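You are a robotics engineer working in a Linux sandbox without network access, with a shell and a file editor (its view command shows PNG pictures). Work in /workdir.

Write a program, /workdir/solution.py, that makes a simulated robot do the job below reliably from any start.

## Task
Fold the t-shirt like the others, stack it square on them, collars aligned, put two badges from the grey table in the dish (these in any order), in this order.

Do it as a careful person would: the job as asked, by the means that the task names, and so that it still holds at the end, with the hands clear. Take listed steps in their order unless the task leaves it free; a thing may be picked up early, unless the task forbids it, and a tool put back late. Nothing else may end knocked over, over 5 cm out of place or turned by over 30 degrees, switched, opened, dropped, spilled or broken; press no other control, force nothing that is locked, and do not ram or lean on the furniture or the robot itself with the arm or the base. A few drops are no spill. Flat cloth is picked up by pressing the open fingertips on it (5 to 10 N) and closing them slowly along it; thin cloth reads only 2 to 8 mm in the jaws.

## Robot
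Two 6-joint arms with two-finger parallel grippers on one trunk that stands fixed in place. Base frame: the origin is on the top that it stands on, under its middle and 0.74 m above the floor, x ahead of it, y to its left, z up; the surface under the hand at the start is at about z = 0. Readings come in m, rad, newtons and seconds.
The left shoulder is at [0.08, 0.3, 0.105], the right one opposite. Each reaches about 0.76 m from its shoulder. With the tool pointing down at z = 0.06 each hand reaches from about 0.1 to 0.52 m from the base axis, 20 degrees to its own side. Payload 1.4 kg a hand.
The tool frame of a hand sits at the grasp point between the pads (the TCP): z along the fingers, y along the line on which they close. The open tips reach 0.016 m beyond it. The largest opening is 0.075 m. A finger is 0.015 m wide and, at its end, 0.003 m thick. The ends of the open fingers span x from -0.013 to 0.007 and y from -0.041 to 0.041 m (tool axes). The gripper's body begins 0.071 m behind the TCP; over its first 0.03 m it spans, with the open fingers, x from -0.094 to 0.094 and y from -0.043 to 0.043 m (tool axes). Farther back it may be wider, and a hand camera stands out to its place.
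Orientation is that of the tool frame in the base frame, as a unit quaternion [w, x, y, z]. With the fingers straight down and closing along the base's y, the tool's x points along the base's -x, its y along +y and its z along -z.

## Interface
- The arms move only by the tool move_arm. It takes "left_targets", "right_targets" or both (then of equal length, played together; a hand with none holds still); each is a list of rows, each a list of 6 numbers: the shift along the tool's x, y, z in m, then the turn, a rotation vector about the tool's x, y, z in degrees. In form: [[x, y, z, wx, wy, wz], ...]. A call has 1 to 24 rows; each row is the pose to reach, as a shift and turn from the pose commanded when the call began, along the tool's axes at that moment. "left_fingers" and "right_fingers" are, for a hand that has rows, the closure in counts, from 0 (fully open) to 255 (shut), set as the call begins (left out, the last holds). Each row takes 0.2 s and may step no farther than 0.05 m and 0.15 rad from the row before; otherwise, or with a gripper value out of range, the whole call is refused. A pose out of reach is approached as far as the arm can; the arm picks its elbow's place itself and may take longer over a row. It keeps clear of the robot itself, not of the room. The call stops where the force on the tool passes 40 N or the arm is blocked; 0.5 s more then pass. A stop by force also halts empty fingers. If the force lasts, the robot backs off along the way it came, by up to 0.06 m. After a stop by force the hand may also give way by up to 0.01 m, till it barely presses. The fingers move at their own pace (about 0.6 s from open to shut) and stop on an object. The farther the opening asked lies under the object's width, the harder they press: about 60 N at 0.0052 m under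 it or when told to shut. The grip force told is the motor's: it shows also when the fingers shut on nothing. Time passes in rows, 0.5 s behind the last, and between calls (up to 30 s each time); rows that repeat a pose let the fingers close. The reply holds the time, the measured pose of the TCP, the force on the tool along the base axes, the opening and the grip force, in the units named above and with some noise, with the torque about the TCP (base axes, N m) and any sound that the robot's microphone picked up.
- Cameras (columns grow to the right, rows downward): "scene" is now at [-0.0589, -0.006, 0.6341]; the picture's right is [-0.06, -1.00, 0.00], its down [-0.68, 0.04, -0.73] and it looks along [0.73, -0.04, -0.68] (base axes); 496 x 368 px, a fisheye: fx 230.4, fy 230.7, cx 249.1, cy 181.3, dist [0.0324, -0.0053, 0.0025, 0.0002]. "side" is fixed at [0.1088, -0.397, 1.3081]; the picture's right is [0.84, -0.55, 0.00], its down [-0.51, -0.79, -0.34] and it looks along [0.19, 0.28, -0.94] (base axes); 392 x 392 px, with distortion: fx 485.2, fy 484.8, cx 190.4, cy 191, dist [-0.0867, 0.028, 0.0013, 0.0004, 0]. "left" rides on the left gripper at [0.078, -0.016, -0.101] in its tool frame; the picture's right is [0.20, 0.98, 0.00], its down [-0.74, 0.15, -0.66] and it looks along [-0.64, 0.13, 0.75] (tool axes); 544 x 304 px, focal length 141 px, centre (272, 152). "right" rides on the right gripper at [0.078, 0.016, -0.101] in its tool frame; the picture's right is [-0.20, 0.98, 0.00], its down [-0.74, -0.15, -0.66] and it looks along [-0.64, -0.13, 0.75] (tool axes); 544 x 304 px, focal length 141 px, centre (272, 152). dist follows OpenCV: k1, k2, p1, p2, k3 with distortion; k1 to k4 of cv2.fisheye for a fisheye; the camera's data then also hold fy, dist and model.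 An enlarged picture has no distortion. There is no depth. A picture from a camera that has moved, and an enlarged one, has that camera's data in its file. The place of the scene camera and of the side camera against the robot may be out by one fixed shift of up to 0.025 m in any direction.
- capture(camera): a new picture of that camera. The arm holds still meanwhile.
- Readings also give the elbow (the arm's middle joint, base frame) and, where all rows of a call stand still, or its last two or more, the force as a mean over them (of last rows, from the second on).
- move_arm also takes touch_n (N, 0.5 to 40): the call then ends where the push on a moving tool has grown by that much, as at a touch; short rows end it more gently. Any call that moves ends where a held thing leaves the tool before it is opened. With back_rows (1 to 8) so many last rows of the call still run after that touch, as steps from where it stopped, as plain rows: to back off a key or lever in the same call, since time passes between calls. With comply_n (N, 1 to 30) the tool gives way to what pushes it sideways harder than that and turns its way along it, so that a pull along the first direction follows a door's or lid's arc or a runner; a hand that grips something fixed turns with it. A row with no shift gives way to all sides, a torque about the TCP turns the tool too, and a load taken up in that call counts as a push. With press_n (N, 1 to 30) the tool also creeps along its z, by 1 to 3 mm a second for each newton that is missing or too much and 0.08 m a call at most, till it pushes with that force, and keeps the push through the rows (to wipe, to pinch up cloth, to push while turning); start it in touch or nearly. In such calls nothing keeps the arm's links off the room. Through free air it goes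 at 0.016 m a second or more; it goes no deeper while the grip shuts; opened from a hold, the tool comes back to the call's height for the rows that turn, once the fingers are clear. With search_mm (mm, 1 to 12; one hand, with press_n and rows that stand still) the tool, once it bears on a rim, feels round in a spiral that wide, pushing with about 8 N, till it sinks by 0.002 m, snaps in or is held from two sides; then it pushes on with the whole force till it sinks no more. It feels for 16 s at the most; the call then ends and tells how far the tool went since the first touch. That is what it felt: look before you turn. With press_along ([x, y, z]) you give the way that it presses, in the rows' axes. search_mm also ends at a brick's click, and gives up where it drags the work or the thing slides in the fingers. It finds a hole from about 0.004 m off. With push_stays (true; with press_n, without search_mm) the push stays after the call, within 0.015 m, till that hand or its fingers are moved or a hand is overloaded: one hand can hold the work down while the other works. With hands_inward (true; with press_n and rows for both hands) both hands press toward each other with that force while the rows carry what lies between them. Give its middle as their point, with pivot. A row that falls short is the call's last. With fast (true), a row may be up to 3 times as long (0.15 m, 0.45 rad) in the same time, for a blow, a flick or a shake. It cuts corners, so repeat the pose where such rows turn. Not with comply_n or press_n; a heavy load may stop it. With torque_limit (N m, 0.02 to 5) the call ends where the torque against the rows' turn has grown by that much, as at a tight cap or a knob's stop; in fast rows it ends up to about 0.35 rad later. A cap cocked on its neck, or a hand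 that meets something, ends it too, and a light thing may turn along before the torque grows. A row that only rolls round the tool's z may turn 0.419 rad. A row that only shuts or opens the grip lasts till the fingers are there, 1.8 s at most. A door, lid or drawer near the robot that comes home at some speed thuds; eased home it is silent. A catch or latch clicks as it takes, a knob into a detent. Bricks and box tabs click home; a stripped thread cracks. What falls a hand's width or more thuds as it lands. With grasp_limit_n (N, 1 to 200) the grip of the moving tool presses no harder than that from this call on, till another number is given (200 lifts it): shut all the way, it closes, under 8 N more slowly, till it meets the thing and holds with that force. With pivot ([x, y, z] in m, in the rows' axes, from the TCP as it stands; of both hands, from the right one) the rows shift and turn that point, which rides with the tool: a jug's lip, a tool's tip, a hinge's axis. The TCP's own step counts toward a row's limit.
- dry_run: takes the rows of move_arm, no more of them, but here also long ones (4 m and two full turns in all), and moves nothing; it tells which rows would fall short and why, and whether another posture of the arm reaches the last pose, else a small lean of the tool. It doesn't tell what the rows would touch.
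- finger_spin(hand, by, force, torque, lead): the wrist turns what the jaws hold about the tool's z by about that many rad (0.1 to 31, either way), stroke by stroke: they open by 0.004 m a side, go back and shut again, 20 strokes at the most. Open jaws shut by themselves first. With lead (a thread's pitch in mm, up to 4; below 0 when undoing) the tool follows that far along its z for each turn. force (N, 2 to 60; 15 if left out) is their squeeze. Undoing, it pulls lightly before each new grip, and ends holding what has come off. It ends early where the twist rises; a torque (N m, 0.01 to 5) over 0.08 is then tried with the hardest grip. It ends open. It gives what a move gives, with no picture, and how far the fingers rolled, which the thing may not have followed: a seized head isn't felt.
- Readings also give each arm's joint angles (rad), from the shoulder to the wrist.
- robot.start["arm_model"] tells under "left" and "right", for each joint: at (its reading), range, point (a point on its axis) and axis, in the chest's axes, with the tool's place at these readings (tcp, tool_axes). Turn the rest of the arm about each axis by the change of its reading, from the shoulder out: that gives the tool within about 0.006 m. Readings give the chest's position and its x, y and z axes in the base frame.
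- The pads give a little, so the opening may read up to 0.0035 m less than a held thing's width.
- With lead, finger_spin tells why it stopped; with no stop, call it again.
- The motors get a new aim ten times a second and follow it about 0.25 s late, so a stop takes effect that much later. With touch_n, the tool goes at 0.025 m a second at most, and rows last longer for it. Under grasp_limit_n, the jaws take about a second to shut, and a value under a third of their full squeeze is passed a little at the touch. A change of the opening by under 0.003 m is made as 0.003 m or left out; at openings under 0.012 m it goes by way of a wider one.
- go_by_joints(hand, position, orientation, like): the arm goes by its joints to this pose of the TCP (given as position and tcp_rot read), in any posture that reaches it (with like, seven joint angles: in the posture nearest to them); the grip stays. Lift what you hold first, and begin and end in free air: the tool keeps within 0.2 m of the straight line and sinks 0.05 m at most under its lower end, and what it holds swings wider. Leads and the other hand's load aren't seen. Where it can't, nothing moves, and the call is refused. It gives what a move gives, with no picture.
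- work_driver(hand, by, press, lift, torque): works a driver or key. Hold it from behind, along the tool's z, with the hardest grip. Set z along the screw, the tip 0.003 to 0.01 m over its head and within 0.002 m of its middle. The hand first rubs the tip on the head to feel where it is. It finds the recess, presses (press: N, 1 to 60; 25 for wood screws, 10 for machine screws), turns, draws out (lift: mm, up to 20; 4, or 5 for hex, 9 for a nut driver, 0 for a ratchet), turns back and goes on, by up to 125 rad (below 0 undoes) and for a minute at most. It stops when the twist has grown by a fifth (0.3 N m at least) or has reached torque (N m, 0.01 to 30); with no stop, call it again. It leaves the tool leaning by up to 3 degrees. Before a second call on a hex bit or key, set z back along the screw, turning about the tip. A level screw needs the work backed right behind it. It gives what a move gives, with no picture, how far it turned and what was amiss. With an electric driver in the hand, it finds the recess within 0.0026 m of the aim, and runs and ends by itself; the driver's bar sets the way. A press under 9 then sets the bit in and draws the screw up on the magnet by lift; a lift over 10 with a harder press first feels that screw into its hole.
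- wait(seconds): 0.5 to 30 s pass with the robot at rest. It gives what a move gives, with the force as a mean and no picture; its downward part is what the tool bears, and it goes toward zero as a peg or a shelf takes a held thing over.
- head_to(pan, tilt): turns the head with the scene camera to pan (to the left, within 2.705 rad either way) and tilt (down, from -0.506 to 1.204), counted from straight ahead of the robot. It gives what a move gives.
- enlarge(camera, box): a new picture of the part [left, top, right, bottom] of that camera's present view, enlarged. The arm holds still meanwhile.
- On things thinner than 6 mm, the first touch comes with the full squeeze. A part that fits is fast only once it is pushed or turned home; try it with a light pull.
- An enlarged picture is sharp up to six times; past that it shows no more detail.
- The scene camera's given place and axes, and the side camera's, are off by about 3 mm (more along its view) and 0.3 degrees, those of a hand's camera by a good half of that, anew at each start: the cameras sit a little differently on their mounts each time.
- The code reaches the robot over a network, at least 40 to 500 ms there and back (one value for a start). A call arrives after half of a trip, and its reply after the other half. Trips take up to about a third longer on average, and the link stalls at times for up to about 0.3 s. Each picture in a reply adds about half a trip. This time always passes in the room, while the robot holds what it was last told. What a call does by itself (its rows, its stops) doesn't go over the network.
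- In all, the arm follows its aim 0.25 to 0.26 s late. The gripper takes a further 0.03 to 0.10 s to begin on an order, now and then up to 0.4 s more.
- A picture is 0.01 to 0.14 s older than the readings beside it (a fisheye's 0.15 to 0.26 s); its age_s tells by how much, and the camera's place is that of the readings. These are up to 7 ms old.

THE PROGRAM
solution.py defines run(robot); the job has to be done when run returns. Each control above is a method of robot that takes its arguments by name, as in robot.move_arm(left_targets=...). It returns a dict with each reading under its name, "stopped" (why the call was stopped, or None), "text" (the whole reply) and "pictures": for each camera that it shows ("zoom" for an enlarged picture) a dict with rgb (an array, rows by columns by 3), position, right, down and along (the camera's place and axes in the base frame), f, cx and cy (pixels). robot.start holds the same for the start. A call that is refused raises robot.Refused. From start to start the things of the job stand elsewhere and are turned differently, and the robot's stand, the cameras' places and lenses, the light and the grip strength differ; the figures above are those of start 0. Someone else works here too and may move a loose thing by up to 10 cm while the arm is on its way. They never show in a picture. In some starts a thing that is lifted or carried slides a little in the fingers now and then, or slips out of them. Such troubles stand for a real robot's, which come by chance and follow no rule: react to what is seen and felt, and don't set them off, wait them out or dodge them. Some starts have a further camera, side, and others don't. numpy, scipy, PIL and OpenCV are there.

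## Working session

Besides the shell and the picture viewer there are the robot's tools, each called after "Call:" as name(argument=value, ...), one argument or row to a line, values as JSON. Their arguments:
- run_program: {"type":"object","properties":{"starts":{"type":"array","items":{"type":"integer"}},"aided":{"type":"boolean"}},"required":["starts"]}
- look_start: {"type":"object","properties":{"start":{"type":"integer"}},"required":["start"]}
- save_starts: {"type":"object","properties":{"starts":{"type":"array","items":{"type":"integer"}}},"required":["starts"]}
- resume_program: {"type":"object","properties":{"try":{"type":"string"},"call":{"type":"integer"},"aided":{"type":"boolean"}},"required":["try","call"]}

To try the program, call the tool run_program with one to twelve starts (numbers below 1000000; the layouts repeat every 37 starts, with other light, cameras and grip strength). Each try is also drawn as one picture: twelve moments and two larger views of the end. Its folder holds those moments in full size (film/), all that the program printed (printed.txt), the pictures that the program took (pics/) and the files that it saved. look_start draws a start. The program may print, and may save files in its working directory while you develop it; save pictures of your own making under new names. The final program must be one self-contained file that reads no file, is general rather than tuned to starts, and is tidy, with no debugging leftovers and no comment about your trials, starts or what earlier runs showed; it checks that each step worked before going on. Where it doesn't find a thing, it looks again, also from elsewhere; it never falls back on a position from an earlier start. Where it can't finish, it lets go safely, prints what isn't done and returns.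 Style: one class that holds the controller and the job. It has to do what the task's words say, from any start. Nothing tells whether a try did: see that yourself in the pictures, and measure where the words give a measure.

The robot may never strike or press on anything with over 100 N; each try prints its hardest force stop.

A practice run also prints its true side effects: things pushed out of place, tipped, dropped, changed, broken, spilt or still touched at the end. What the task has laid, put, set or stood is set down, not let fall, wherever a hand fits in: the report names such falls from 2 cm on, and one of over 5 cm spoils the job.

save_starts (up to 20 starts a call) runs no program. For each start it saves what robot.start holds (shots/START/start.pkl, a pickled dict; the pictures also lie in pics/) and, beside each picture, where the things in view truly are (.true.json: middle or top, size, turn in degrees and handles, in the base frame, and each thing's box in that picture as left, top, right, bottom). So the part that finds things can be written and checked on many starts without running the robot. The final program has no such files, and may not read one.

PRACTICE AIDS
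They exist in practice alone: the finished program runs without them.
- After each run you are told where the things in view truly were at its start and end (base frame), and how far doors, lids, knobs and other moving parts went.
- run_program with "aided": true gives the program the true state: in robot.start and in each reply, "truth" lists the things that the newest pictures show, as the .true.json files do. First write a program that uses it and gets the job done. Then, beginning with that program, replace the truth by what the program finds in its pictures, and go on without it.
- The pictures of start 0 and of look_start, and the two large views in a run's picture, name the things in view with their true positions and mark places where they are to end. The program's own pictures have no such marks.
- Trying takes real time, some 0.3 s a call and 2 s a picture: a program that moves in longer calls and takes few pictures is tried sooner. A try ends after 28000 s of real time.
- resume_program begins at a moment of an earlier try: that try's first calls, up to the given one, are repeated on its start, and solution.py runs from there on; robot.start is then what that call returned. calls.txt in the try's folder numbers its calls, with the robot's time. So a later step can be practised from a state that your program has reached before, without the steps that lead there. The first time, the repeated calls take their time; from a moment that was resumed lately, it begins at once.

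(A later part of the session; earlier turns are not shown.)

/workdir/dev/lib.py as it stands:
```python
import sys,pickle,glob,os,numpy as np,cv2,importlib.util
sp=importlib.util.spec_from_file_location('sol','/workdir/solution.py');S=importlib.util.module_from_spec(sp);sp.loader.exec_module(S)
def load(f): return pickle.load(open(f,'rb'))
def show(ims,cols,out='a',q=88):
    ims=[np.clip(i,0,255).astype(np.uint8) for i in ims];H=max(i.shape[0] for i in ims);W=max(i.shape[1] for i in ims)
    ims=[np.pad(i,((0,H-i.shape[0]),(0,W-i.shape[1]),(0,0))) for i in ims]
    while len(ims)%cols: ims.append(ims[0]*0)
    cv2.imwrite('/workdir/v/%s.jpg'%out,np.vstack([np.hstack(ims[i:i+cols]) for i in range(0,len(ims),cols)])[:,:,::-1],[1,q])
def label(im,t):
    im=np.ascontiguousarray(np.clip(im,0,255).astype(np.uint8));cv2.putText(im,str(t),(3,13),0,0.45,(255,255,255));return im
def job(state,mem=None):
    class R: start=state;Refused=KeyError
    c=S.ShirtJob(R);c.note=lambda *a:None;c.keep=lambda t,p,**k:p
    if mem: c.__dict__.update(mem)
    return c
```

```bash
cd /workdir; echo 4; head -60 runs/063_start4/log.txt | cut -c1-260; echo; echo 26; grep -nE "things|by hand|took|put|lowered|stop" runs/063_start26/log.txt | cut -c1-260 | tail -60
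```

```text
4
[    9|   11| 12] survey [0.015, -0.006, -0.016] 0.592 0.78 -0.414 [0.363, 0.501, 0.555] 0.725
[   28|   30| 40] arm left 4 [-0.007, -0.008, -0.003, 0.013, 0.06, 0.051] 5.23
[   28|   31| 40] arm right 3 [0.0, -0.005, -0.008, -0.049, 0.024, 0.11] 5.081
[   37|   38| 45] pile seen [0.364, 0.502, 0.538] 0.975 []
[   45|   45| 49] pile seen [0.364, 0.502, 0.54] 0.975 []
[   48|   50| 53] things [0.316, -0.099, -0.269] [[0.479, -0.273, 1.501], [0.513, -0.12, 1.85]] 0.0 [('b', 0.48, -0.273, 0.008, -1.61), ('b', 0.515, -0.119, 0.008, -1.27)]
[   52|   53| 56] by hand [0.005, 0.001, -0.004] 1.0
[   55|   55| 57] lowered [0.001, -0.004, -0.0]
[   56|   56| 58] took r p[0.335, -0.054, 0.029] f[-1.6, -0.6, 0.8] gap0.0021
[   61|   61| 60] lowered [-0.0, -0.001, 0.002]
[   61|   61| 60] put True r p[0.262, -0.319, 0.03] f[0.2, 0.4, 1.2] gap0.0021
[   65|   67| 66] things [0.257, -0.374, 0.007] [[0.479, -0.273, 1.501], [0.513, -0.12, 1.85]] 0.0 [('d', 0.259, -0.371, 0.015, 0.0), ('b', 0.48, -0.273, 0.008, -1.61), ('b', 0.515, -0.119, 0.008, -1.27)]
[   76|   82| 75] things [0.257, -0.374, 0.007] [[0.428, -0.3, 1.536], [0.513, -0.12, 1.85]] 0.0 [('d', 0.259, -0.371, 0.015, 0.0), ('b', 0.429, -0.3, 0.008, -1.57), ('b', 0.515, -0.119, 0.008, -1.27)]
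[   79|   85| 78] by hand [-0.001, -0.009, 0.279] 0.7
[   82|   87| 79] lowered [0.0, -0.002, -0.0]
[   83|   88| 80] took r p[0.436, -0.303, 0.02] f[2.0, 0.3, 3.0] gap0.0330
[   90|   94| 82] lowered [0.001, -0.001, 0.002]
[   90|   94| 82] put True r p[0.431, -0.333, 0.022] f[0.1, -0.5, 1.4] gap0.0330
[   94|  100| 88] things [0.257, -0.374, 0.007] [[0.513, -0.12, 1.85], [0.428, -0.333, 0.07]] 0.0 [('d', 0.259, -0.371, 0.015, 0.0), ('b', 0.429, -0.333, 0.008, 0.02), ('b', 0.515, -0.119, 0.008, -1.27)]
[   94|  100| 88] FAIL clear_table the hand cannot reach the thing and its place
[  101|  108| 97] things [0.257, -0.374, 0.007] [[0.513, -0.12, 1.85], [0.428, -0.333, 0.07]] 0.0 [('d', 0.259, -0.371, 0.015, 0.0), ('b', 0.429, -0.333, 0.008, 0.02), ('b', 0.515, -0.119, 0.008, -1.27)]
[  101|  108| 97] FAIL clear_table the hand cannot reach the thing and its place
[  108|  116|106] things [0.257, -0.374, 0.007] [[0.513, -0.12, 1.85], [0.428, -0.333, 0.07]] 0.0 [('d', 0.259, -0.371, 0.015, 0.0), ('b', 0.429, -0.333, 0.008, 0.02), ('b', 0.515, -0.119, 0.008, -1.27)]
[  108|  116|106] FAIL clear_table the hand cannot reach the thing and its place
[  112|  120|111] FAIL fold_and_stack the hand cannot reach the thing and its place
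[  123|  133|121] pile seen [0.364, 0.502, 0.538] 0.975 []
[  126|  141|125] things [0.257, -0.374, 0.007] [[0.513, -0.12, 1.85], [0.428, -0.333, 0.07]] 0.0 [('d', 0.259, -0.371, 0.015, 0.0), ('b', 0.429, -0.333, 0.008, 0.02), ('b', 0.515, -0.119, 0.008, -1.27)]
[  126|  141|125] FAIL clear_table the hand cannot reach the thing and its place
[  133|  151|134] things [0.257, -0.374, 0.007] [[0.513, -0.12, 1.85], [0.428, -0.333, 0.07]] 0.0 [('d', 0.259, -0.371, 0.015, 0.0), ('b', 0.429, -0.333, 0.008, 0.02), ('b', 0.515, -0.119, 0.008, -1.27)]
[  133|  151|134] FAIL clear_table the hand cannot reach the thing and its place
[  140|  161|143] things [0.257, -0.374, 0.007] [[0.513, -0.12, 1.85], [0.428, -0.333, 0.07]] 0.0 [('d', 0.259, -0.371, 0.015, 0.0), ('b', 0.429, -0.333, 0.008, 0.02), ('b', 0.515, -0.119, 0.008, -1.27)]
[  140|  161|143] FAIL clear_table the hand cannot reach the thing and its place
[  145|  166|148] FAIL fold_and_stack the hand cannot reach the thing and its place
[  151|  176|157] things [0.257, -0.374, 0.007] [[0.513, -0.12, 1.85], [0.428, -0.333, 0.07]] 0.0 [('d', 0.259, -0.371, 0.015, 0.0), ('b', 0.429, -0.333, 0.008, 0.02), ('b', 0.515, -0.119, 0.008, -1.27)]
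[  154|  179|160] by hand [0.0, 0.004, 0.011] 1.0
[  157|  181|161] lowered [-0.001, 0.001, 0.001]
[  158|  182|162] took r p[0.256, -0.319, 0.031] f[-0.4, -0.2, 2.0] gap0.0021
[  163|  191|164] lowered [-0.001, -0.001, 0.003]
[  163|  191|164] put True r p[0.333, -0.052, 0.034] f[0.4, 0.6, 0.3] gap0.0021
[  168|  201|170] things [0.319, -0.103, -0.279] [[0.513, -0.12, 1.85], [0.428, -0.333, 0.07]] 0.0 [('b', 0.429, -0.333, 0.008, 0.02), ('b', 0.515, -0.119, 0.008, -1.27)]
[  168|  205|173] things [0.319, -0.103, -0.286] [[0.513, -0.12, 1.85], [0.428, -0.333, 0.07]] 0.0 [('b', 0.429, -0.333, 0.008, 0.02), ('b', 0.515, -0.119, 0.008, -1.27)]
[  174|  211|177] by hand [-0.0, -0.008, 0.008] 1.0
[  178|  215|178] lowered [-0.001, -0.003, -0.001]
[  179|  217|179] took r p[0.521, -0.121, 0.02] f[-0.4, 0.9, 0.9] gap0.0531
[  182|  222|181] by hand [0.002, 0.002, 0.013] 0.8
[  184|  226|182] lowered [-0.002, -0.001, 0.001]
[  184|  226|182] put True r p[0.345, -0.11, 0.028] f[0.1, 0.6, 2.0] gap0.0531
[  189|  235|188] things [0.32, -0.103, -0.266] [[0.428, -0.333, 0.07]] 1.105 [('b', 0.429, -0.333, 0.008, 0.02), ('b', 0.34, -0.109, 0.012, -1.82)]
[  192|  238|191] by hand [0.002, 0.0, -0.065] 0.75
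[  195|  241|192] lowered [0.002, 0.003, -0.001]
[  196|  242|193] took r p[0.432, -0.33, 0.02] f[-5.8, 0.6, -0.7] gap0.0330
[  200|  249|195] by hand [0.001, -0.001, -0.007] 1.0
[  202|  252|196] lowered [-0.0, 0.002, 0.001]
[  202|  252|196] put True r p[0.296, -0.096, 0.027] f[0.2, -1.1, 1.4] gap0.0330
[  207|  260|201] things [0.32, -0.103, -0.283] [] 2.366 [('b', 0.295, -0.097, 0.012, 1.31), ('b', 0.34, -0.109, 0.012, -1.82)]
[  209|  262|203] done [('d', 0.322, -0.103, 0.015, -0.26), ('b', 0.295, -0.097, 0.012, 1.31), ('b', 0.34, -0.109, 0.012, -1.82)] [(0.366, 0.511, 0.49), (0.364, 0.503, 0.54), (0.366, 0.505, 0.52)] [[0.42, 0.24, 0.0], [0.37, 0.2, 0.0], [0.33, 0.26, 0.0], [0.43,

26
16:[   83|   93| 73] lowered [-0.001, -0.001, 0.001]
17:[   83|   93| 73] put True r p[0.387, -0.279, 0.022] f[-0.5, -0.1, 1.4] gap0.0330
18:[   87|  100| 79] things [0.274, -0.316, 1.579] [[0.38, -0.28, 0.07], [0.153, -0.057, 0.07]] 0.0 [('d', 0.275, -0.313, 0.015, -1.55), ('b', 0.381, -0.279, 0.008, -3.12), ('b', 0.153, -0.057, 0.008, 0.07)]
19:[   91|  104| 82] by hand [0.001, 0.002, 0.031] 1.0
20:[   94|  106| 83] lowered [-0.002, 0.0, 0.0]
21:[   96|  107| 84] took r p[0.153, -0.056, 0.02] f[0.3, 0.6, 0.1] gap0.0330
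22:[  103|  116| 86] lowered [-0.001, 0.0, 0.001]
23:[  103|  116| 86] put True r p[0.477, -0.278, 0.021] f[0.0, 0.1, 0.7] gap0.0330
24:[  107|  124| 92] things [0.274, -0.316, 1.574] [[0.476, -0.28, 0.07], [0.381, -0.28, 0.07]] 0.0 [('d', 0.275, -0.313, 0.015, -1.55), ('b', 0.381, -0.279, 0.008, -3.12), ('b', 0.478, -0.278, 0.008, 0.02)]
164:[  612| 3016|414] lowered [0.001, 0.001, -0.001]
167:[  632| 3041|425] lowered [0.0, 0.001, 0.0]
170:[  652| 3071|435] lowered [-0.001, -0.002, -0.002]
173:[  669| 3091|445] lowered [0.001, 0.0, -0.001]
176:[  689| 3112|455] lowered [0.0, -0.001, -0.002]
192:[  782| 3452|506] lowered [-0.002, -0.002, -0.004]
195:[  794| 3502|514] lowered [0.001, -0.0, 0.001]
198:[  814| 3572|524] lowered [-0.001, 0.001, -0.001]
200:[  826| 3603|534] things [0.274, -0.316, 1.58] [[0.476, -0.28, 0.07], [0.38, -0.28, 0.07]] 0.0 [('d', 0.275, -0.313, 0.015, -1.55), ('b', 0.381, -0.279, 0.008, -3.12), ('b', 0.478, -0.278, 0.008, 0.02)]
214:[  905| 3990|574] lowered [0.0, -0.0, -0.0]
217:[  921| 4057|582] lowered [-0.0, 0.0, 0.001]
220:[  944| 4136|593] lowered [0.001, -0.002, -0.0]
223:[  960| 4179|603] lowered [0.001, -0.001, 0.002]
226:[  982| 4237|613] lowered [0.0, 0.0, 0.001]
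229:[ 1000| 4276|623] lowered [-0.002, 0.0, -0.001]
232:[ 1024| 4322|634] lowered [-0.001, -0.001, -0.002]
234:[ 1036| 4350|644] things [0.274, -0.316, 1.574] [[0.476, -0.28, 0.07], [0.38, -0.28, 0.07]] 0.0 [('d', 0.275, -0.313, 0.015, -1.55), ('b', 0.381, -0.279, 0.008, -3.12), ('b', 0.478, -0.278, 0.008, 0.02)]
235:[ 1039| 4358|647] by hand [0.003, -0.002, -0.222] 0.825
236:[ 1042| 4362|648] lowered [0.001, 0.001, 0.002]
237:[ 1044| 4365|649] took r p[0.48, -0.282, 0.023] f[-4.8, 0.0, -0.4] gap0.0330
238:[ 1049| 4376|651] lowered [0.001, 0.001, 0.002]
239:[ 1049| 4376|651] put True r p[0.323, -0.205, 0.025] f[-0.7, 0.5, 0.9] gap0.0330
240:[ 1053| 4386|657] things [0.274, -0.316, 1.578] [[0.321, -0.207, 0.035], [0.381, -0.28, 0.07]] 0.0 [('d', 0.275, -0.313, 0.015, -1.55), ('b', 0.381, -0.279, 0.008, -3.12), ('b', 0.322, -0.206, 0.008, -0.0)]
241:[ 1058| 4393|660] by hand [0.003, -0.001, 0.015] 1.0
242:[ 1061| 4396|661] lowered [-0.001, -0.0, -0.001]
243:[ 1062| 4399|662] took r p[0.223, -0.314, 0.028] f[-1.2, 1.1, 0.0] gap0.0023
244:[ 1067| 4413|664] stop r p[0.442, -0.229, 0.039] f[-4.8, 0.7, -1.5] gap0.0023
245:[ 1067| 4413|664] lowered [-0.001, -0.003, 0.011]
246:[ 1070| 4422|665] stop r p[0.445, -0.225, 0.035] f[-4.5, 0.4, 0.4] gap0.0023
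247:[ 1070| 4422|665] lowered [0.001, 0.001, 0.007]
248:[ 1070| 4422|665] put True r p[0.445, -0.225, 0.035] f[-4.5, 0.4, 0.4] gap0.0023
249:[ 1075| 4443|672] things [0.486, -0.266, 0.795] [[0.321, -0.207, 0.035], [0.376, -0.283, 0.07]] 0.017 [('d', 0.483, -0.263, 0.023, -2.32), ('b', 0.377, -0.282, 0.008, -3.12), ('b', 0.322, -0.206, 0.008, -0.0)]
250:[ 1075| 4449|676] things [0.485, -0.265, 0.82] [[0.321, -0.207, 0.035], [0.376, -0.283, 0.07]] 0.017 [('d', 0.483, -0.263, 0.023, -2.32), ('b', 0.377, -0.282, 0.008, -3.12), ('b', 0.322, -0.206, 0.008, -0.0)]
251:[ 1080| 4457|679] by hand [-0.016, -0.018, -0.046] 1.0
252:[ 1084| 4466|680] lowered [0.0, 0.0, -0.001]
253:[ 1086| 4468|681] took r p[0.305, -0.225, 0.019] f[0.5, 0.0, 1.9] gap0.0000
254:[ 1090| 4480|688] things [0.486, -0.266, 0.794] [[0.376, -0.283, 0.07], [0.268, -0.256, 3.107]] 0.017 [('d', 0.483, -0.263, 0.023, -2.32), ('b', 0.377, -0.282, 0.008, -3.12), ('b', 0.269, -0.255, 0.008, -0.05)]
255:[ 1094| 4486|691] by hand [0.003, 0.001, -0.029] 1.0
256:[ 1097| 4492|692] lowered [0.0, 0.0, 0.001]
257:[ 1098| 4495|693] took r p[0.379, -0.282, 0.022] f[-3.7, 0.0, 0.9] gap0.0332
258:[ 1102| 4509|696] by hand [0.046, -0.041, 0.037] 0.95
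259:[ 1107| 4525|697] lowered [-0.001, -0.001, 0.001]
260:[ 1107| 4525|697] put True r p[0.564, -0.245, 0.029] f[7.6, -0.7, 4.8] gap0.0332
261:[ 1112| 4541|703] things [0.542, -0.263, 0.875] [[0.268, -0.256, 3.107]] 1.109 [('d', 0.547, -0.264, 0.015, -2.3), ('b', 0.564, -0.243, 0.012, 2.37), ('b', 0.269, -0.255, 0.008, -0.05)]
262:[ 1115| 4546|706] by hand [-0.002, -0.001, -0.016] 1.0
263:[ 1118| 4552|707] lowered [-0.0, -0.001, 0.003]
264:[ 1120| 4556|708] took r p[0.27, -0.257, 0.023] f[-2.6, 0.8, 0.7] gap0.0330
265:[ 1125| 4574|711] by hand [0.003, -0.005, -0.058] 0.825
266:[ 1128| 4583|712] lowered [-0.003, -0.0, -0.001]
267:[ 1128| 4583|712] put True r p[0.527, -0.284, 0.029] f[6.6, -0.2, 5.0] gap0.0330
268:[ 1133| 4597|717] things [0.542, -0.264, 0.847] [] 2.126 [('d', 0.547, -0.264, 0.015, -2.3), ('b', 0.564, -0.243, 0.012, 2.37), ('b', 0.527, -0.283, 0.012, -0.7)]
```

```bash
cd /workdir; echo 34; head -8 runs/063_start34/log.txt | cut -c1-260; awk -F'[][|]' '$2>=440 && $2<=565' runs/063_start34/log.txt | cut -c1-240; echo 12; grep -n -i -B1 -A1 "force\|stop" runs/063_start12/calls.txt | cut -c1-200 | head -20
```

```text
34
[    9|   14| 12] survey [-0.011, 0.0, -0.014] 0.548 0.436 -0.758 [0.266, 0.235, 0.025] 1.0
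[   30|   36| 41] arm left 4 [0.006, -0.004, -0.003, 0.03, -0.034, 0.033] 3.298
[   30|   36| 41] arm right 4 [0.002, -0.008, 0.002, -0.027, -0.011, 0.043] 2.092
[   38|   45| 45] pile seen [0.267, 0.235, 0.026] 1.0 [(0.264, 0.237, -0.02), (0.256, 0.229, 0.02), (0.264, 0.234, 0.0)]
[   38|   49| 46] pile seen [0.267, 0.236, 0.005] 1.0 [(0.264, 0.237, -0.02), (0.256, 0.229, 0.02), (0.264, 0.234, 0.0)]
[   38|   52| 47] pile seen [0.267, 0.236, 0.007] 1.0 [(0.264, 0.237, -0.02), (0.256, 0.229, 0.02), (0.264, 0.234, 0.0)]
[   38|   56| 50] things [0.072, -0.529, 0.384] [[0.401, -0.504, 2.653], [0.395, -0.349, 0.279]] 0.0 [('d', 0.072, -0.529, 0.015, 0.38), ('b', 0.397, -0.503, 0.008, 2.58), ('b', 0.393, -0.348, 0.008, 0.23)]
[   38|   58| 51] seen 0.03 0.001 0.001 0.09099999815225601
[  440| 2085|323] package [0.381, -0.04, -0.11] 0.235 0.189 fill 0.926 bulge 0.01 letters 0.124 0.013 -0.12 0.003 0.003 [[0.37, -0.04, 0.01], [0.35, -0.04, 0.01], [0.37, -0.01, 0.01], [0.37, -0.08, 0.01], [0.27, -0.02, 0.0]] 323
[  440| 2088|325] pile seen [0.266, 0.235, -0.005] 1.0 [(0.263, 0.237, -0.03), (0.256, 0.229, 0.02), (0.263, 0.234, 0.0)]
[  440| 2106|326] push 44 1 0.0 [0.003, -0.04, 0.162] 12.534 [[-0.24, -0.14], [0.0, 0.0]] 0.014
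[  456| 2114|329] lowered [-0.002, 0.002, -0.002]
[  463| 2128|333] pile seen [0.277, 0.194, 0.243] 1.0 [(0.27, 0.192, 0.17), (0.266, 0.186, 0.21), (0.275, 0.193, 0.23)]
[  463| 2128|334] push 4 6 0.025 [0.139, 0.014, 0.202] 6.468 [[0.2, 0.0], [0.2, 0.0]] 0.036
[  474| 2142|338] lowered [0.0, 0.001, 0.001]
[  484| 2159|343] pile seen [0.413, 0.248, 0.387] 0.975 [(0.403, 0.246, 0.31), (0.407, 0.247, 0.38), (0.413, 0.247, 0.38)]
[  484| 2160|344] push 35 1 0.025 [-0.04, 0.003, -0.173] 4.481 [[-0.33, -0.06], [-0.1, 0.0]] 0.078
[  490| 2166|347] lowered [-0.002, 0.001, 0.0]
[  495| 2177|351] pile seen [0.375, 0.229, 0.312] 1.0 [(0.371, 0.228, 0.24), (0.369, 0.226, 0.28), (0.372, 0.227, 0.28)]
[  495| 2178|352] push 23 0 0.025 [0.001, 0.02, -0.108] 4.575 [[0.06, 0.0], [0.06, 0.0]] 0.205
[  502| 2194|355] lowered [-0.001, 0.0, -0.002]
[  508| 2212|359] pile seen [0.372, 0.247, 0.164] 1.0 [(0.369, 0.241, 0.14), (0.367, 0.24, 0.16), (0.37, 0.245, 0.14)]
[  508| 2212|360] push 0 0 0.025 [0.02, -0.0, 0.0] 3.341 [[0.0, 0.0], [0.13, 0.15]] 0.031
[  518| 2223|363] lowered [0.0, -0.003, 0.001]
[  525| 2237|367] pile seen [0.399, 0.252, 0.179] 0.975 [(0.39, 0.245, 0.14), (0.39, 0.245, 0.14), (0.397, 0.25, 0.14)]
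[  525| 2237|367] stacking 367
[  525| 2238|368] package [0.38, -0.04, -0.1] 0.233 0.19 fill 0.926 bulge 0.01 letters 0.123 0.013 -0.123 0.003 0.003 [[0.37, -0.04, 0.01], [0.35, -0.04, 0.01], [0.37, -0.01, 0.01], [0.37, -0.08, 0.01], [0.27, -0.02, 0.0]] 368
[  533| 2255|372] down [[-0.0, -0.001, 0.003], [0.001, 0.002, 0.0]]
[  535| 2291|374] pinch l p[0.484, 0.026, 0.026] f[5.2, -1.7, 8.3] gap0.0018 r p[0.471, -0.117, 0.026] f[-1.2, -0.7, 6.2] gap0.0061
[  542| 2356|378] FAIL stack the arm would come too near the wall
[  557| 2460|386] package [0.288, -0.052, -0.06] 0.148 0.219 fill 0.839 bulge 0.005 letters 0.05 -0.001 -0.023 0.003 0.001 [[0.31, -0.09, 0.02], [0.31, 0.03, 0.0], [0.28, 0.04, 0.0], [0.29, -0.11, 0.01], [0.3, -0.09, 0.0]] 386
[  557| 2460|386] FAIL stack the shirt is not folded neatly
[  562| 2465|391] FAIL fold_and_stack the shirt is not folded neatly
12
```

```bash
cd /workdir; ls runs/063_start12 | grep -v "^k" ; cat runs/063_start12/printed.txt | tail -5; head -3 runs/063_start12/calls.txt | cut -c1-200; grep -nE "pinch|down|short" runs/063_start12/log.txt | cut -c1-170 | awk '{print}' | tail -64 | grep pinch | cut -c1-150
```

```text
calls.txt
film
film.png
log.txt
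pics
printed.txt
solution.py
fold_and_stack: forced
fold_and_stack: the shirt could not be laid flat
Not done: the shirt is not folded and stacked.
1 1.5 s head_to
2 1.8 s dry_run
3 3.7 s move_arm
22:[  113|  211| 83] pinch r p[0.32, -0.227, 0.018] f[0.0, -0.7, 2.4] gap0.0034
26:[  140|  421| 96] pinch l p[0.361, -0.006, 0.016] f[2.1, -2.9, 7.4] gap0.0042 r p[0.271, -0.291, 0.024] f[0.9, 0.3, 6.0] gap0.0049
33:[  169|  593|112] pinch l p[0.169, 0.083, 0.015] f[2.1, -1.7, 6.8] gap0.0034 r p[0.43, -0.202, 0.015] f[3.6, 1.8, 8.0] gap0.0027
40:[  195|  732|129] pinch l p[0.413, 0.126, 0.016] f[-0.3, -0.1, 7.1] gap0.0027 r p[0.497, -0.145, 0.016] f[-5.6, -1.4, 3.8] gap0.0030
51:[  219|  884|145] pinch r p[0.21, -0.174, 0.016] f[-1.5, 0.1, 2.6] gap0.0027
55:[  234|  959|156] pinch l p[0.185, 0.081, 0.017] f[-0.6, 2.1, 8.2] gap0.0023
59:[  254| 1059|167] pinch r p[0.491, -0.234, 0.018] f[-1.5, -0.5, 5.0] gap0.0030
63:[  271| 1153|179] pinch l p[0.51, 0.152, 0.015] f[6.1, -1.1, 7.2] gap0.0000
65:[  277| 1198|183] pinch l p[0.501, 0.142, 0.016] f[4.3, -1.0, 10.1] gap0.0027
70:[  301| 1328|197] pinch l p[0.557, 0.008, 0.019] f[-5.6, 3.2, 2.8] gap0.0008 r p[0.56, -0.103, 0.02] f[-5.1, -2.2, 1.9] gap0.0042
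72:[  311| 1409|201] pinch l p[0.553, 0.004, 0.018] f[4.5, -1.7, 5.3] gap0.0042
91:[  404| 1666|251] pinch l p[0.491, 0.041, 0.021] f[4.4, -3.1, 8.9] gap0.0053 r p[0.494, -0.111, 0.021] f[2.6, -1.4, 4.0] gap0.0049
97:[  438| 1888|274] pinch l p[0.383, 0.231, 0.083] f[-0.8, 0.7, 1.3] gap0.0027
110:[  501| 2180|311] pinch r p[0.232, -0.068, 0.02] f[1.7, 2.2, 7.8] gap0.0042
114:[  524| 2420|325] pinch l p[0.484, -0.029, 0.019] f[5.5, -1.7, 6.7] gap0.0030 r p[0.279, -0.297, 0.017] f[-0.7, 0.6, 6.4] gap0.0084
```

```bash
cd /workdir; cat src/f_cloth.py; cat src/e_pile.py
```

```text
    # ---------------------------------------------------------------- handling cloth

    def look_at_shirt(self, z=0.004):
        self.park()
        return self.see_shirt(z)

    def see_shirt(self, z):
        """Map masks of the shirt and of its print at this height, and how strongly creases shade it."""
        picture = self.keep('shirt', self.close_up(rectangle([0.35, self.middle + 0.03], 0, 0.58, 0.76)))
        masks = colours(picture, level(z))
        camera = picture["position"] - z * Z
        cloth = masks["cloth"] & ~box_shadow(camera, self.pile, (*PILE[:2], PILE[2] - z), PILE_MARGIN)
        parts = blobs(solid(cloth & (GRID[..., 0] < self.table_far + 0.03), 0.004))
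        if not parts or area(parts[0]) < 0.008:
            raise RuntimeError("the shirt was not found")
        shade = np.log(sample(picture, level(z))[..., :2].sum(-1) + 5)
        relief = cv2.GaussianBlur(shade, (0, 0), 2) - cv2.GaussianBlur(shade, (0, 0), 8)
        inner = signed_depth(parts[0])
        self.cloth_middle = GRID[parts[0]].mean(0)
        return {**{name: mask & parts[0] for name, mask in masks.items()}, "cloth": parts[0],
                "creases": relief[inner > min(0.05, inner.max() / 2)].std()}

    def pinch(self, grips, opening=0.04):
        """Press the open fingertips on the cloth and close them; after a miss, harder and farther in."""
        self.travel({hand: self.shifted(hand, 0.05 * Z, pose) for hand, pose in grips.items()},
                    opening=opening, height=0.12)
        self.settle(grips)
        for push in 6, 10, 13:
            self.move({hand: [pose] for hand, pose in grips.items()}, speed=0.15)
            self.note('down', [(self.position(hand) - pose[0]).round(3).tolist() for hand, pose in grips.items()])
            if any(distance(self.position(hand), pose[0]) > 0.008 for hand, pose in grips.items()):
                self.move({hand: [self.shifted(hand, 0.025 * Z, pose), pose] for hand, pose in grips.items()}, speed=0.12)
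                self.note('again', [(self.position(hand) - pose[0]).round(3).tolist() for hand, pose in grips.items()])
            self.stay(grips, 5, press_n=push)
            self.stay(grips, 1, opening=0.0)
            self.note('pinch', *[self.info(hand) for hand in grips])
            grips = {hand: self.shifted(hand, 0.007 * unit(at_height(self.cloth_middle - pose[0][:2], 0)), pose)
                     for hand, pose in grips.items() if not 0.0012 < self.gap(hand) < 0.02}
            if not grips:
                return
            self.move({hand: [self.shifted(hand, 0.03 * Z, pose)] for hand, pose in grips.items()}, opening=opening)
        raise RuntimeError("the fingers caught no cloth")

    def holds(self, hand):
        return 0.0004 < self.gap(hand) < 0.02

    def check_hold(self, hands=HANDS):
        if not all(self.holds(hand) for hand in hands):
            raise RuntimeError("the cloth slipped out of the fingers")

    def release(self, hands=HANDS, back=0.0):
        """Let go and draw the fingers out of the cloth: straight up, or apart where the arms would meet."""
        self.stay(hands, 1, opening=max(0.028, *map(self.gap, hands)))
        out = {hand: self.shifted(hand, -back * self.rotation(hand)[:, 2] + 0.005 * Z) for hand in hands}
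        for aside in 0.0, 0.04:
            paths = {hand: [pose, self.shifted(hand, 0.07 * Z + SIDE[hand] * aside * Y, pose)] for hand, pose in out.items()}
            if self.clear(paths):
                break
        with contextlib.suppress(RuntimeError):
            self.move(paths, speed=BRISK)

    def corner_grips(self, middle, yaw, width, leans, forward=0.0):
        """Poses of both hands astride the two ends of an edge that lies across the yaw.

        The hands lean in from the sides to keep clear of each other, and may be tipped forward.
        """
        along, across = heading(yaw), heading(yaw + np.pi / 2)
        tip = about(across, -forward)
        return {hand: self.gripping(hand, middle + SIDE[hand] * width / 2 * across, tip @ along,
                                    tip @ (-SIDE[hand] * np.sin(lean) * across - np.cos(lean) * Z),
                                    SIDE[hand] * across - 0.3 * along) for hand, lean in zip(HANDS, leans)}

    def carry_cloth(self, poses, speed=0.15):
        """Move both hands through pairs of poses, and check that they still hold the cloth."""
        self.move({hand: [pair[hand] for pair in poses] for hand in HANDS}, speed)
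        self.check_hold()

    @staticmethod
    def measure_folded(mask):
        """Middle, yaw, length and width of a folded shirt that lies roughly along x."""
        points = GRID[mask]
        best = None
        for yaw in np.arange(-0.4, 0.4, 0.01):
            axes = about(Z, yaw)[:2, :2]
            low, high = np.percentile(points @ axes, [1, 99], axis=0)
            if best is None or np.prod(high - low) < np.prod(best[2]):
                best = at_height(axes @ (low + high) / 2, 0), yaw, high - low
        return best[0], best[1], *(best[2] / 0.98)

    # ---------------------------------------------------------------- the pile

    @staticmethod
    def strokes():
        """The arcs along which the fingertips steer the pile, in the pile's own frame.

        Each gives the pile's poses on the way, the fingers' (x, y, direction of push) from a step earlier on, and
        whether the fingers are shut. Spread, they steer surely; shut, they push straight where the wrist cannot
        turn them square to the pile.
        """
        courses, contacts, shut = [], [], []
        for side, bend in itertools.product(range(4), (None, 0, 1, -1, 2, -2, 3.2, -3.2, 4.5, -4.5, 6, -6)):
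            shut.append(int(bend is None))
            normal, depth, bend = side * np.pi / 2, PILE[side % 2] / 2 + PILE_MARGIN, (bend or 0) * (0.72, 0.9)[side % 2]
            turns = bend * STROKE_STEP * np.arange(17)
            way = np.r_[0, np.cumsum(STROKE_STEP * np.exp(1j * (normal + (turns[1:] + turns[:-1]) / 2)))]
            course = np.c_[way.real, way.imag, turns]
            touch = compose(np.array([0, 0, normal]), np.array([-depth, -0.007 * bend, 0]))
            contacts.append(np.r_[[compose(touch, -0.024 * X)], compose(course, touch)])
            courses.append(course[1:])
        return np.array(courses), np.array(contacts), np.array(shut)

    def pushing(self, places, shut):
        """The left hand's poses for pushing at places (x, y, direction), the fingers' straight edges ahead.

        Also tells how awkward each is: infinitely where it cannot be done.
        """
        leans, tilts = np.reshape(np.meshgrid([0.2, 0.06, 0.0, -0.1, -0.2], [0.0, 0.15, 0.3, 0.45]), (2, -1))
        x, y, normal = np.moveaxis(places[..., None, :], -1, 0)
        azimuth = np.arctan2(y - self.base("left")[1], x - self.base("left")[0])
        roll = wrap(normal + np.pi - azimuth)
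        twist = np.asarray(shut)[..., None] * (np.clip(roll, -1.8, 1.8) - roll)
        rotations = (about(Z, azimuth) @ about(Y, -tilts) @ about(Z, roll) @ about(Y, leans) @ about(Z, twist) @ DOWN)
        points = np.stack(np.broadcast_arrays(x, y, self.push_height + 0.04 * np.abs(rotations[..., 2, 1]) * (twist == 0)), -1)
        margin = np.minimum(*(self.joints("left", points + lift * Z, rotations)[1] for lift in (0, 0.05)))
        gap = self.wall_gap("left", points, rotations)
        able = (margin > 0.08) & self.off_base("left", points, rotations) & (gap > 0.005)
        slant = 0.06 + 0.15 * np.abs(twist) - rotations[..., 0, 2] * np.cos(normal) - rotations[..., 1, 2] * np.sin(normal)
        strain = np.where(able & (slant < 0.51), 6 * slant ** 2 + 3 * tilts ** 2 + 50 * np.maximum(0.028 - gap, 0), np.inf)
        best = (*np.indices(strain.shape[:-1]), np.argmin(strain, axis=-1))
        return points[best], rotations[best], strain[best]

    def stroke_costs(self, piles, blocked, strain):
        """For poses of the pile: where each stroke takes it, and at what cost. The hand's strain is told by a function."""
        courses, contacts, shut = self.strokes()
        after, places = (compose(piles[:, None, None], ways) for ways in (courses, contacts))
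        lengths = STROKE_STEP * np.arange(after.shape[2])
        stuck = blocked[lattice_index(after)] & (lengths > 0) | (shut[:, None] * lengths > 0.09)
        costs = 1 + lengths + 0.4 * courses[..., 2] ** 2 + 0.3 * shut[:, None]
        costs = costs + np.maximum.accumulate(strain(places, shut[:, None]), axis=-1)[..., 2:]
        return after, np.where(np.logical_or.accumulate(stuck, axis=-1), np.inf, costs)

    def plan_pushes(self, goal, slack, keep_off):
        """Over the lattice of the pile's poses: which are blocked, and how many strokes each is from the goal.

        As a stroke ends a little off its aim, each pose is given the mean of its neighbours.
        """
        def meets(mask, points):
            spots = [cells(compose(LATTICE, np.r_[point, 0])).T[::-1] for point in points]
            return np.any([ndimage.map_coordinates(mask, spot, order=0, mode="nearest") for spot in spots], axis=0)

        taken = keep_off | (GRID[..., 1] > self.table_left) | (GRID[..., 0] < 0.0)
        taken |= (GRID[..., 0] < 0.11) & (GRID[..., 1] < 0.41)
        rim = np.array(list(itertools.product((-1, 0, 1), repeat=2))) * (np.array(PILE[:2]) / 2 + PILE_MARGIN)
        blocked = meets(taken, rim) | (LATTICE[:, 0] > self.table_far - 0.085) | (LATTICE[:, 1] < 0.05)
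        strain = np.concatenate([self.pushing(places[:, None], [0, 1])[2] for places in np.array_split(LATTICE, 80)])
        strain[meets(keep_off, [[0, 0.04], [0, -0.04]])] = np.inf
        free, steps = np.nonzero(~blocked)[0], [0, 1, 2, 4, 6, 8, 11, 15]
        parts = [self.stroke_costs(LATTICE[part], blocked, lambda places, shut: strain[lattice_index(places), shut])
                 for part in np.array_split(free, 40)]
        ends = np.concatenate([lattice_index(after[:, :, steps]) for after, _ in parts])
        costs = np.concatenate([np.float32(cost[:, :, steps]) for _, cost in parts])
        miss = self.miss(LATTICE, goal, slack)
        values = resting = np.where(miss < 1, 0.6 * miss ** 2, 20).astype(np.float32)
        for _ in range(14):
            means = ndimage.gaussian_filter(values.reshape(LATTICE_SHAPE), 0.55, mode=("nearest", "nearest", "wrap"))
            values = resting.copy()
            values[free] = np.minimum(resting[free], (costs + means.ravel()[ends]).min((1, 2)))
        return blocked, means

    @staticmethod
    def miss(pile, goal, slack):
        """How far the pile is from a pose, counted in slacks (x, y, yaw)."""
        error = pile - goal
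        error[..., 2] = wrap(error[..., 2])
        return np.linalg.norm(error / slack, axis=-1)

    def choose_stroke(self, blocked, values, failed):
        """The best stroke that the arm can make: its number, the pile's poses, the fingers' places and the hand's poses.

        It begins well behind the pile if there is room, as the lower shirts may stand out.
        """
        _, contacts, shut = self.strokes()
        (after,), (costs,) = self.stroke_costs(self.pile[None], blocked, lambda *touch: self.pushing(*touch)[2])
        costs += ndimage.map_coordinates(values, np.moveaxis(lattice_cells(after), -1, 0), order=1, mode="grid-wrap")
        costs[failed] += 2
        for stroke, behind in itertools.product(np.argsort(costs.min(1))[:12], (0.025, 0.012, 0.0)):
            step = np.argmin(costs[stroke])
            places = compose(self.pile, contacts[stroke, :step + 3])
            places[0] = compose(places[0], -behind * X)
            points, rotations, strain = self.pushing(places, shut[stroke])
            path = [(points[k], rotations[k]) for k in np.r_[0, np.unique(np.linspace(1, step + 2, 7).astype(int))]]
            if (costs[stroke, step] < 20 and (not behind or strain[0] < strain[1] + 0.8)
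                    and self.feasible({"left": self.route("left", self.shifted("left", 0.08 * Z, path[0])) + path})):
                self.note('push', stroke, step, behind, relative(self.pile, after[stroke, step]), costs[stroke, step], [p[1][2, :2].round(2).tolist() for p in (path[0], path[-1])], self.wall_gap('left', *path[0]))
                return stroke, [self.pile, self.pile, *after[stroke]], places, path, shut[stroke]
        raise RuntimeError("no way was found to slide the pile")

    def push_pile(self, piles, places, path, shut):
        """Make a stroke; whether the fingers got through it without catching on the table or on a shirt."""
        above = self.shifted("left", 0.08 * Z, path[0])
        self.travel({"left": above}, opening=0.006 if shut else FULL_OPENING)
        done = self.lower("left", path[0])
        if done:
            try:
                self.move({"left": path[1:]}, speed=0.1, skips=0)
            except RuntimeError:
                self.push_height += 0.002 if self.position("left")[2] < self.push_height + 0.004 else -0.002
                done = False
        reached = np.argmin([distance(place, self.position("left")) for place in places])
        self.pile = piles[reached]
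        back = self.off_wall("left", self.shifted("left", -0.018 * heading(places[reached, 2])), 0.005)
        self.move({"left": [back, self.shifted("left", 0.08 * Z, back)]})
        return done

    def shift_pile(self, goal, slack, keep_off):
        """Bring the pile to within the slack of a pose and not into a mask, looking after each stroke."""
        plan, failed = None, []
        for _ in range(18):
            pile = self.look_at_pile()
            if self.miss(pile, goal, slack) < 1:
                return
            if self.pile_home is None:
                self.pile_home = pile
            plan = plan or self.plan_pushes(goal, slack, keep_off)
            stroke, *way = self.choose_stroke(*plan, failed)
            failed = [] if self.push_pile(*way) else failed + [stroke]
        raise RuntimeError("the pile did not get to its place")
```

```bash
cd /workdir; sed -n 15,125p runs/063_start12/log.txt | cut -c1-175 | grep -vE "seen|things" | tail -90
```

```text
[   87|  112| 69] lowered [-0.001, 0.001, -0.0]
[   89|  114| 70] took r p[0.535, -0.239, 0.022] f[-6.0, -1.0, -0.5] gap0.0331
[   94|  122| 72] lowered [0.001, 0.0, 0.003]
[   94|  122| 72] put True r p[0.503, -0.38, 0.025] f[1.0, -0.9, 0.8] gap0.0331
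[  105|  140| 81] down [[0.0, -0.001, -0.0]]
[  113|  211| 83] pinch r p[0.32, -0.227, 0.018] f[0.0, -0.7, 2.4] gap0.0034
[  127|  312| 91] pair [0.358, -0.007, 2.51] [0.273, -0.29, -0.835] new left True 91
[  132|  323| 94] down [[0.001, 0.0, 0.002], [0.001, -0.001, 0.002]]
[  140|  421| 96] pinch l p[0.361, -0.006, 0.016] f[2.1, -2.9, 7.4] gap0.0042 r p[0.271, -0.291, 0.024] f[0.9, 0.3, 6.0] gap0.0049
[  140|  421| 96] yaws None [[-0.0, 0.0, -1.2], [-0.0, 0.0, 0.5]]
[  144|  472| 98] sag 0.299 0.0 0.299 False
[  150|  515|100] laid l p[0.161, 0.091, 0.034] f[1.3, -2.1, 1.6] gap0.0038 r p[0.214, -0.185, 0.032] f[2.2, 0.9, 1.0] gap0.0046
[  161|  564|107] pair [0.17, 0.082, 3.787] [0.431, -0.207, 1.303] new right True 107
[  166|  570|110] down [[-0.0, 0.0, -0.001], [0.0, 0.001, 0.002]]
[  169|  593|112] pinch l p[0.169, 0.083, 0.015] f[2.1, -1.7, 6.8] gap0.0034 r p[0.43, -0.202, 0.015] f[3.6, 1.8, 8.0] gap0.0027
[  169|  593|112] yaws None [[-0.0, 0.0, 0.2], [-0.0, 0.0, -0.3]]
[  173|  632|114] sag 0.386 0.01 0.393 False
[  179|  676|116] laid l p[0.167, 0.123, 0.029] f[1.6, -2.2, 1.2] gap0.0034 r p[0.237, -0.26, 0.032] f[3.1, 1.7, 1.7] gap0.0027
[  184|  703|123] pair [0.417, 0.124, 3.426] [0.498, -0.143, 3.426] hem True 123
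[  192|  712|127] down [[-0.0, 0.001, 0.0], [0.0, 0.0, -0.001]]
[  195|  732|129] pinch l p[0.413, 0.126, 0.016] f[-0.3, -0.1, 7.1] gap0.0027 r p[0.497, -0.145, 0.016] f[-5.6, -1.4, 3.8] gap0.0030
[  195|  732|129] yaws {'left': np.float64(-1.5529682222812935), 'right': np.float64(1.5495956387171381)} [[-0.0, 0.0, -0.8], [-0.0, 0.0, 1.5]]
[  199|  765|131] sag 0.284 0.0 0.284 False
[  205|  814|133] laid l p[0.196, 0.091, 0.033] f[2.3, -3.4, 1.1] gap0.0027 r p[0.195, -0.181, 0.034] f[-2.3, -1.4, -1.0] gap0.0027
[  211|  851|139] flat? [0.172, -0.041, 0.003] 0.004 1.0 0.0
[  211|  851|139] tucked 9.24
[  211|  851|139] unfolded 139
[  211|  853|140] profile [[-0.143, 0.143], [-0.147, 0.147], [-0.143, 0.147], [-0.178, 0.17], [-0.156, 0.135]] [[0.19, -0.2, 0.02], [0.18, 0.08, 0.01], [0.5, 0.16, 0.02], [0.5
[  211|  853|141] turn right [0.036, 0.132] 0.072 0.035 0.0 0.0 0.4
[  216|  859|143] down [[0.001, -0.001, -0.0]]
[  219|  884|145] pinch r p[0.21, -0.174, 0.016] f[-1.5, 0.1, 2.6] gap0.0027
[  227|  932|151] profile [[-0.075, 0.137], [-0.097, 0.142], [-0.129, 0.147], [-0.18, 0.172], [-0.15, 0.132]] [[0.22, -0.04, 0.01], [0.18, 0.07, 0.0], [0.5, 0.16, 0.02], [0.5,
[  227|  932|152] turn left [0.015, 0.124] 0.047 0.04 0.0 0.0 0.4
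[  231|  936|154] down [[-0.001, 0.0, 0.001]]
[  234|  959|156] pinch l p[0.185, 0.081, 0.017] f[-0.6, 2.1, 8.2] gap0.0023
[  246| 1029|162] profile [[-0.071, 0.099], [-0.097, 0.123], [-0.127, 0.149], [-0.18, 0.172], [-0.148, 0.132]] [[0.22, -0.03, 0.02], [0.22, 0.0, 0.01], [0.5, 0.16, 0.02], [0.5
[  246| 1029|163] turn right [0.319, 0.197] 0.309 -0.023 0.0 0.0 0.4
[  251| 1036|165] down [[0.0, -0.0, -0.002]]
[  254| 1059|167] pinch r p[0.491, -0.234, 0.018] f[-1.5, -0.5, 5.0] gap0.0030
[  263| 1110|173] profile [[-0.071, 0.099], [-0.093, 0.123], [-0.093, 0.149], [-0.092, 0.174], [-0.084, 0.134]] [[0.22, -0.03, 0.01], [0.22, 0.0, 0.01], [0.5, 0.16, 0.02], [0.
[  263| 1110|174] turn left [0.334, 0.191] 0.325 -0.017 0.0 0.0 0.4
[  268| 1117|177] down [[0.003, -0.001, -0.001]]
[  271| 1153|179] pinch l p[0.51, 0.152, 0.015] f[6.1, -1.1, 7.2] gap0.0000
[  274| 1177|181] down [[-0.0, 0.001, 0.001]]
[  277| 1198|183] pinch l p[0.501, 0.142, 0.016] f[4.3, -1.0, 10.1] gap0.0027
[  285| 1251|189] profile [[-0.071, 0.075], [-0.093, 0.079], [-0.093, 0.081], [-0.092, 0.082], [-0.086, 0.08]] [[0.22, -0.03, 0.01], [0.22, -0.0, 0.01], [0.5, -0.06, 0.03], [0
[  285| 1252|190] strip [0.365, -0.047, 0.0] 0.02 0.423 0.173 190
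[  285| 1253|191] strip [0.365, -0.046, 0.0] 0.0 0.422 0.171 191
[  294| 1263|195] down [[-0.003, -0.001, -0.001], [-0.001, 0.0, 0.002]]
[  301| 1328|197] pinch l p[0.557, 0.008, 0.019] f[-5.6, 3.2, 2.8] gap0.0008 r p[0.56, -0.103, 0.02] f[-5.1, -2.2, 1.9] gap0.0042
[  303| 1348|199] down [[-0.001, 0.002, 0.001]]
[  311| 1409|201] pinch l p[0.553, 0.004, 0.018] f[4.5, -1.7, 5.3] gap0.0042
[  314| 1437|203] hem -0.035 0.019
[  324| 1510|210] package [0.4, -0.039, 0.0] 0.224 0.198 fill 0.927 bulge 0.014 letters 0.117 0.018 -0.03 0.002 0.004 [[0.39, -0.02, 0.01], [0.39, 0.0, 0.01], [0.39, 0.0, 0.01
[  324| 1532|213] push 44 2 0.0 [0.007, -0.059, 0.243] 6.745 [[-0.24, -0.14], [0.06, 0.0]] 0.028
[  343| 1540|216] lowered [-0.001, 0.002, 0.0]
[  349| 1550|221] push 5 2 0.025 [0.06, -0.003, -0.086] 5.071 [[0.06, 0.0], [0.2, 0.0]] 0.07
[  358| 1557|224] lowered [0.0, 0.001, -0.001]
[  365| 1569|229] push 23 0 0.025 [0.001, 0.02, -0.108] 4.388 [[0.06, 0.0], [0.06, 0.0]] 0.235
[  372| 1577|232] lowered [-0.002, -0.001, 0.001]
[  378| 1591|237] push 47 1 0.0 [-0.004, -0.04, -0.216] 3.171 [[-0.18, -0.3], [0.0, 0.0]] 0.024
[  387| 1599|240] lowered [-0.0, 0.001, 0.001]
[  393| 1610|244] stacking 244
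[  393| 1612|245] package [0.4, -0.039, 0.0] 0.224 0.198 fill 0.927 bulge 0.016 letters 0.117 0.017 -0.019 0.002 0.003 [[0.39, -0.02, 0.01], [0.39, 0.0, 0.01], [0.39, 0.0, 0.0
[  401| 1624|249] down [[0.001, -0.001, 0.001], [-0.0, 0.001, 0.001]]
[  404| 1666|251] pinch l p[0.491, 0.041, 0.021] f[4.4, -3.1, 8.9] gap0.0053 r p[0.494, -0.111, 0.021] f[2.6, -1.4, 4.0] gap0.0049
[  416| 1791|257] laid l p[0.451, 0.329, 0.095] f[-6.2, -3.8, -2.2] gap0.0049 r p[0.478, 0.159, 0.097] f[5.8, 9.3, 1.4] gap0.0049
[  423| 1827|263] stacked 2.92 [-0.01, 0.001, -0.159] [0.383, 0.23, 0.164] [(0.373, 0.228, 0.14), (0.373, 0.226, 0.14), (0.384, 0.23, 0.16)] [[0.35, 0.23, 0.08], [0.34, 0.27, 
[  423| 1827|263] FORCED
[  423| 1827|263] FAIL fold_and_stack forced
[  434| 1843|272] down [[-0.001, 0.0, 0.001]]
[  438| 1888|274] pinch l p[0.383, 0.231, 0.083] f[-0.8, 0.7, 1.3] gap0.0027
[  451| 1998|283] unstacked [(0.373, 0.228, 0.14), (0.373, 0.226, 0.14), (0.384, 0.23, 0.16)] [[0.4, 0.06, 0.0], [0.4, 0.11, 0.0], [0.23, 0.03, 0.0], [0.24, -0.06, 0.0], [0.22
[  454| 2028|288] push 31 4 0.025 [-0.099, 0.011, -0.23] 3.111 [[-0.24, -0.04], [0.06, 0.0]] 0.151
[  470| 2036|291] lowered [0.002, 0.0, 0.001]
[  477| 2051|296] push 13 2 0.025 [0.0, 0.06, 0.0] 1.751 [[0.06, 0.0], [0.06, 0.0]] 0.222
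[  484| 2076|299] lowered [-0.001, 0.001, -0.001]
[  497| 2121|309] down [[0.0, 0.0, 0.001]]
[  501| 2180|311] pinch r p[0.232, -0.068, 0.02] f[1.7, 2.2, 7.8] gap0.0042
[  514| 2371|319] pair [0.485, -0.027, 2.582] [0.28, -0.298, -0.574] new left True 319
[  521| 2382|323] down [[-0.001, -0.001, -0.003], [0.002, 0.001, 0.0]]
[  524| 2420|325] pinch l p[0.484, -0.029, 0.019] f[5.5, -1.7, 6.7] gap0.0030 r p[0.279, -0.297, 0.017] f[-0.7, 0.6, 6.4] gap0.0084
[  524| 2420|325] yaws None [[0.31, -0.45, -0.94], [-0.0, 0.0, 0.7]]
[  529| 2474|327] sag 0.337 0.0 0.337 False
[  534| 2527|329] laid l p[0.161, 0.106, 0.035] f[1.4, -2.1, 1.8] gap0.0027 r p[0.219, -0.202, 0.035] f[-0.3, -0.2, 0.3] gap0.0080
[  537| 2549|332] FAIL fold_and_stack the shirt could not be laid flat
[  544| 2584|340] push 46 2 0.0 [0.01, -0.059, 0.324] 4.012 [[-0.27, -0.13], [-0.1, 0.0]] 0.022
[  562| 2591|343] lowered [-0.001, 0.001, -0.001]
[  568| 2605|348] push 23 0 0.025 [0.001, 0.02, -0.108] 2.065 [[0.06, 0.0], [0.06, 0.0]] 0.237
[  576| 2611|351] lowered [0.0, 0.001, -0.001]
```

```bash
cd /workdir/dev; python3 tv.py 063; python3 fv.py a 063 22 26 34 25 27 29; python3 fv.py b 063 1 8 10 12 14
```

```text
063_start1   FL   94   93 FR   96  -75 NL  -90  101 NR  -83  -95 neck -101  -4 mid   5  10 top 102
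063_start10  FL   98   94 FR   96  -87 NL  -92  105 NR -100  -82 neck -107   1 mid   4   1 top 104
063_start14  FL   92   87 FR   93  -88 NL -102   69 NR  -93  -98 neck -116 -22 mid   1  -2 top 97
063_start22  FL  107   97 FR  101  -85 NL  -86   98 NR  -98  -84 neck -101   1 mid  11   3 top 98
063_start25  FL  109   90 FR  101  -99 NL  -95   85 NR  -88 -109 neck -105  -8 mid   8  -7 top 103
063_start34  FL   28 -186 FR  -12 -398 NL  -75 -179 NR -116 -318 neck  -27 -333 mid -33 -291 top 89
063_start8   FL   98   92 FR  104  -87 NL -107   75 NR  -81  -99 neck -104  -8 mid   6   0 top 99
mean         FL   89   52 FR   82 -131 NL  -92   50 NR  -94 -126 neck  -94 -53 mid   0 -40 top 98
sd           FL   25   97 FR   39  109 NL    9   94 NR   11   78 neck   27 114 mid  14 102 top 4
```

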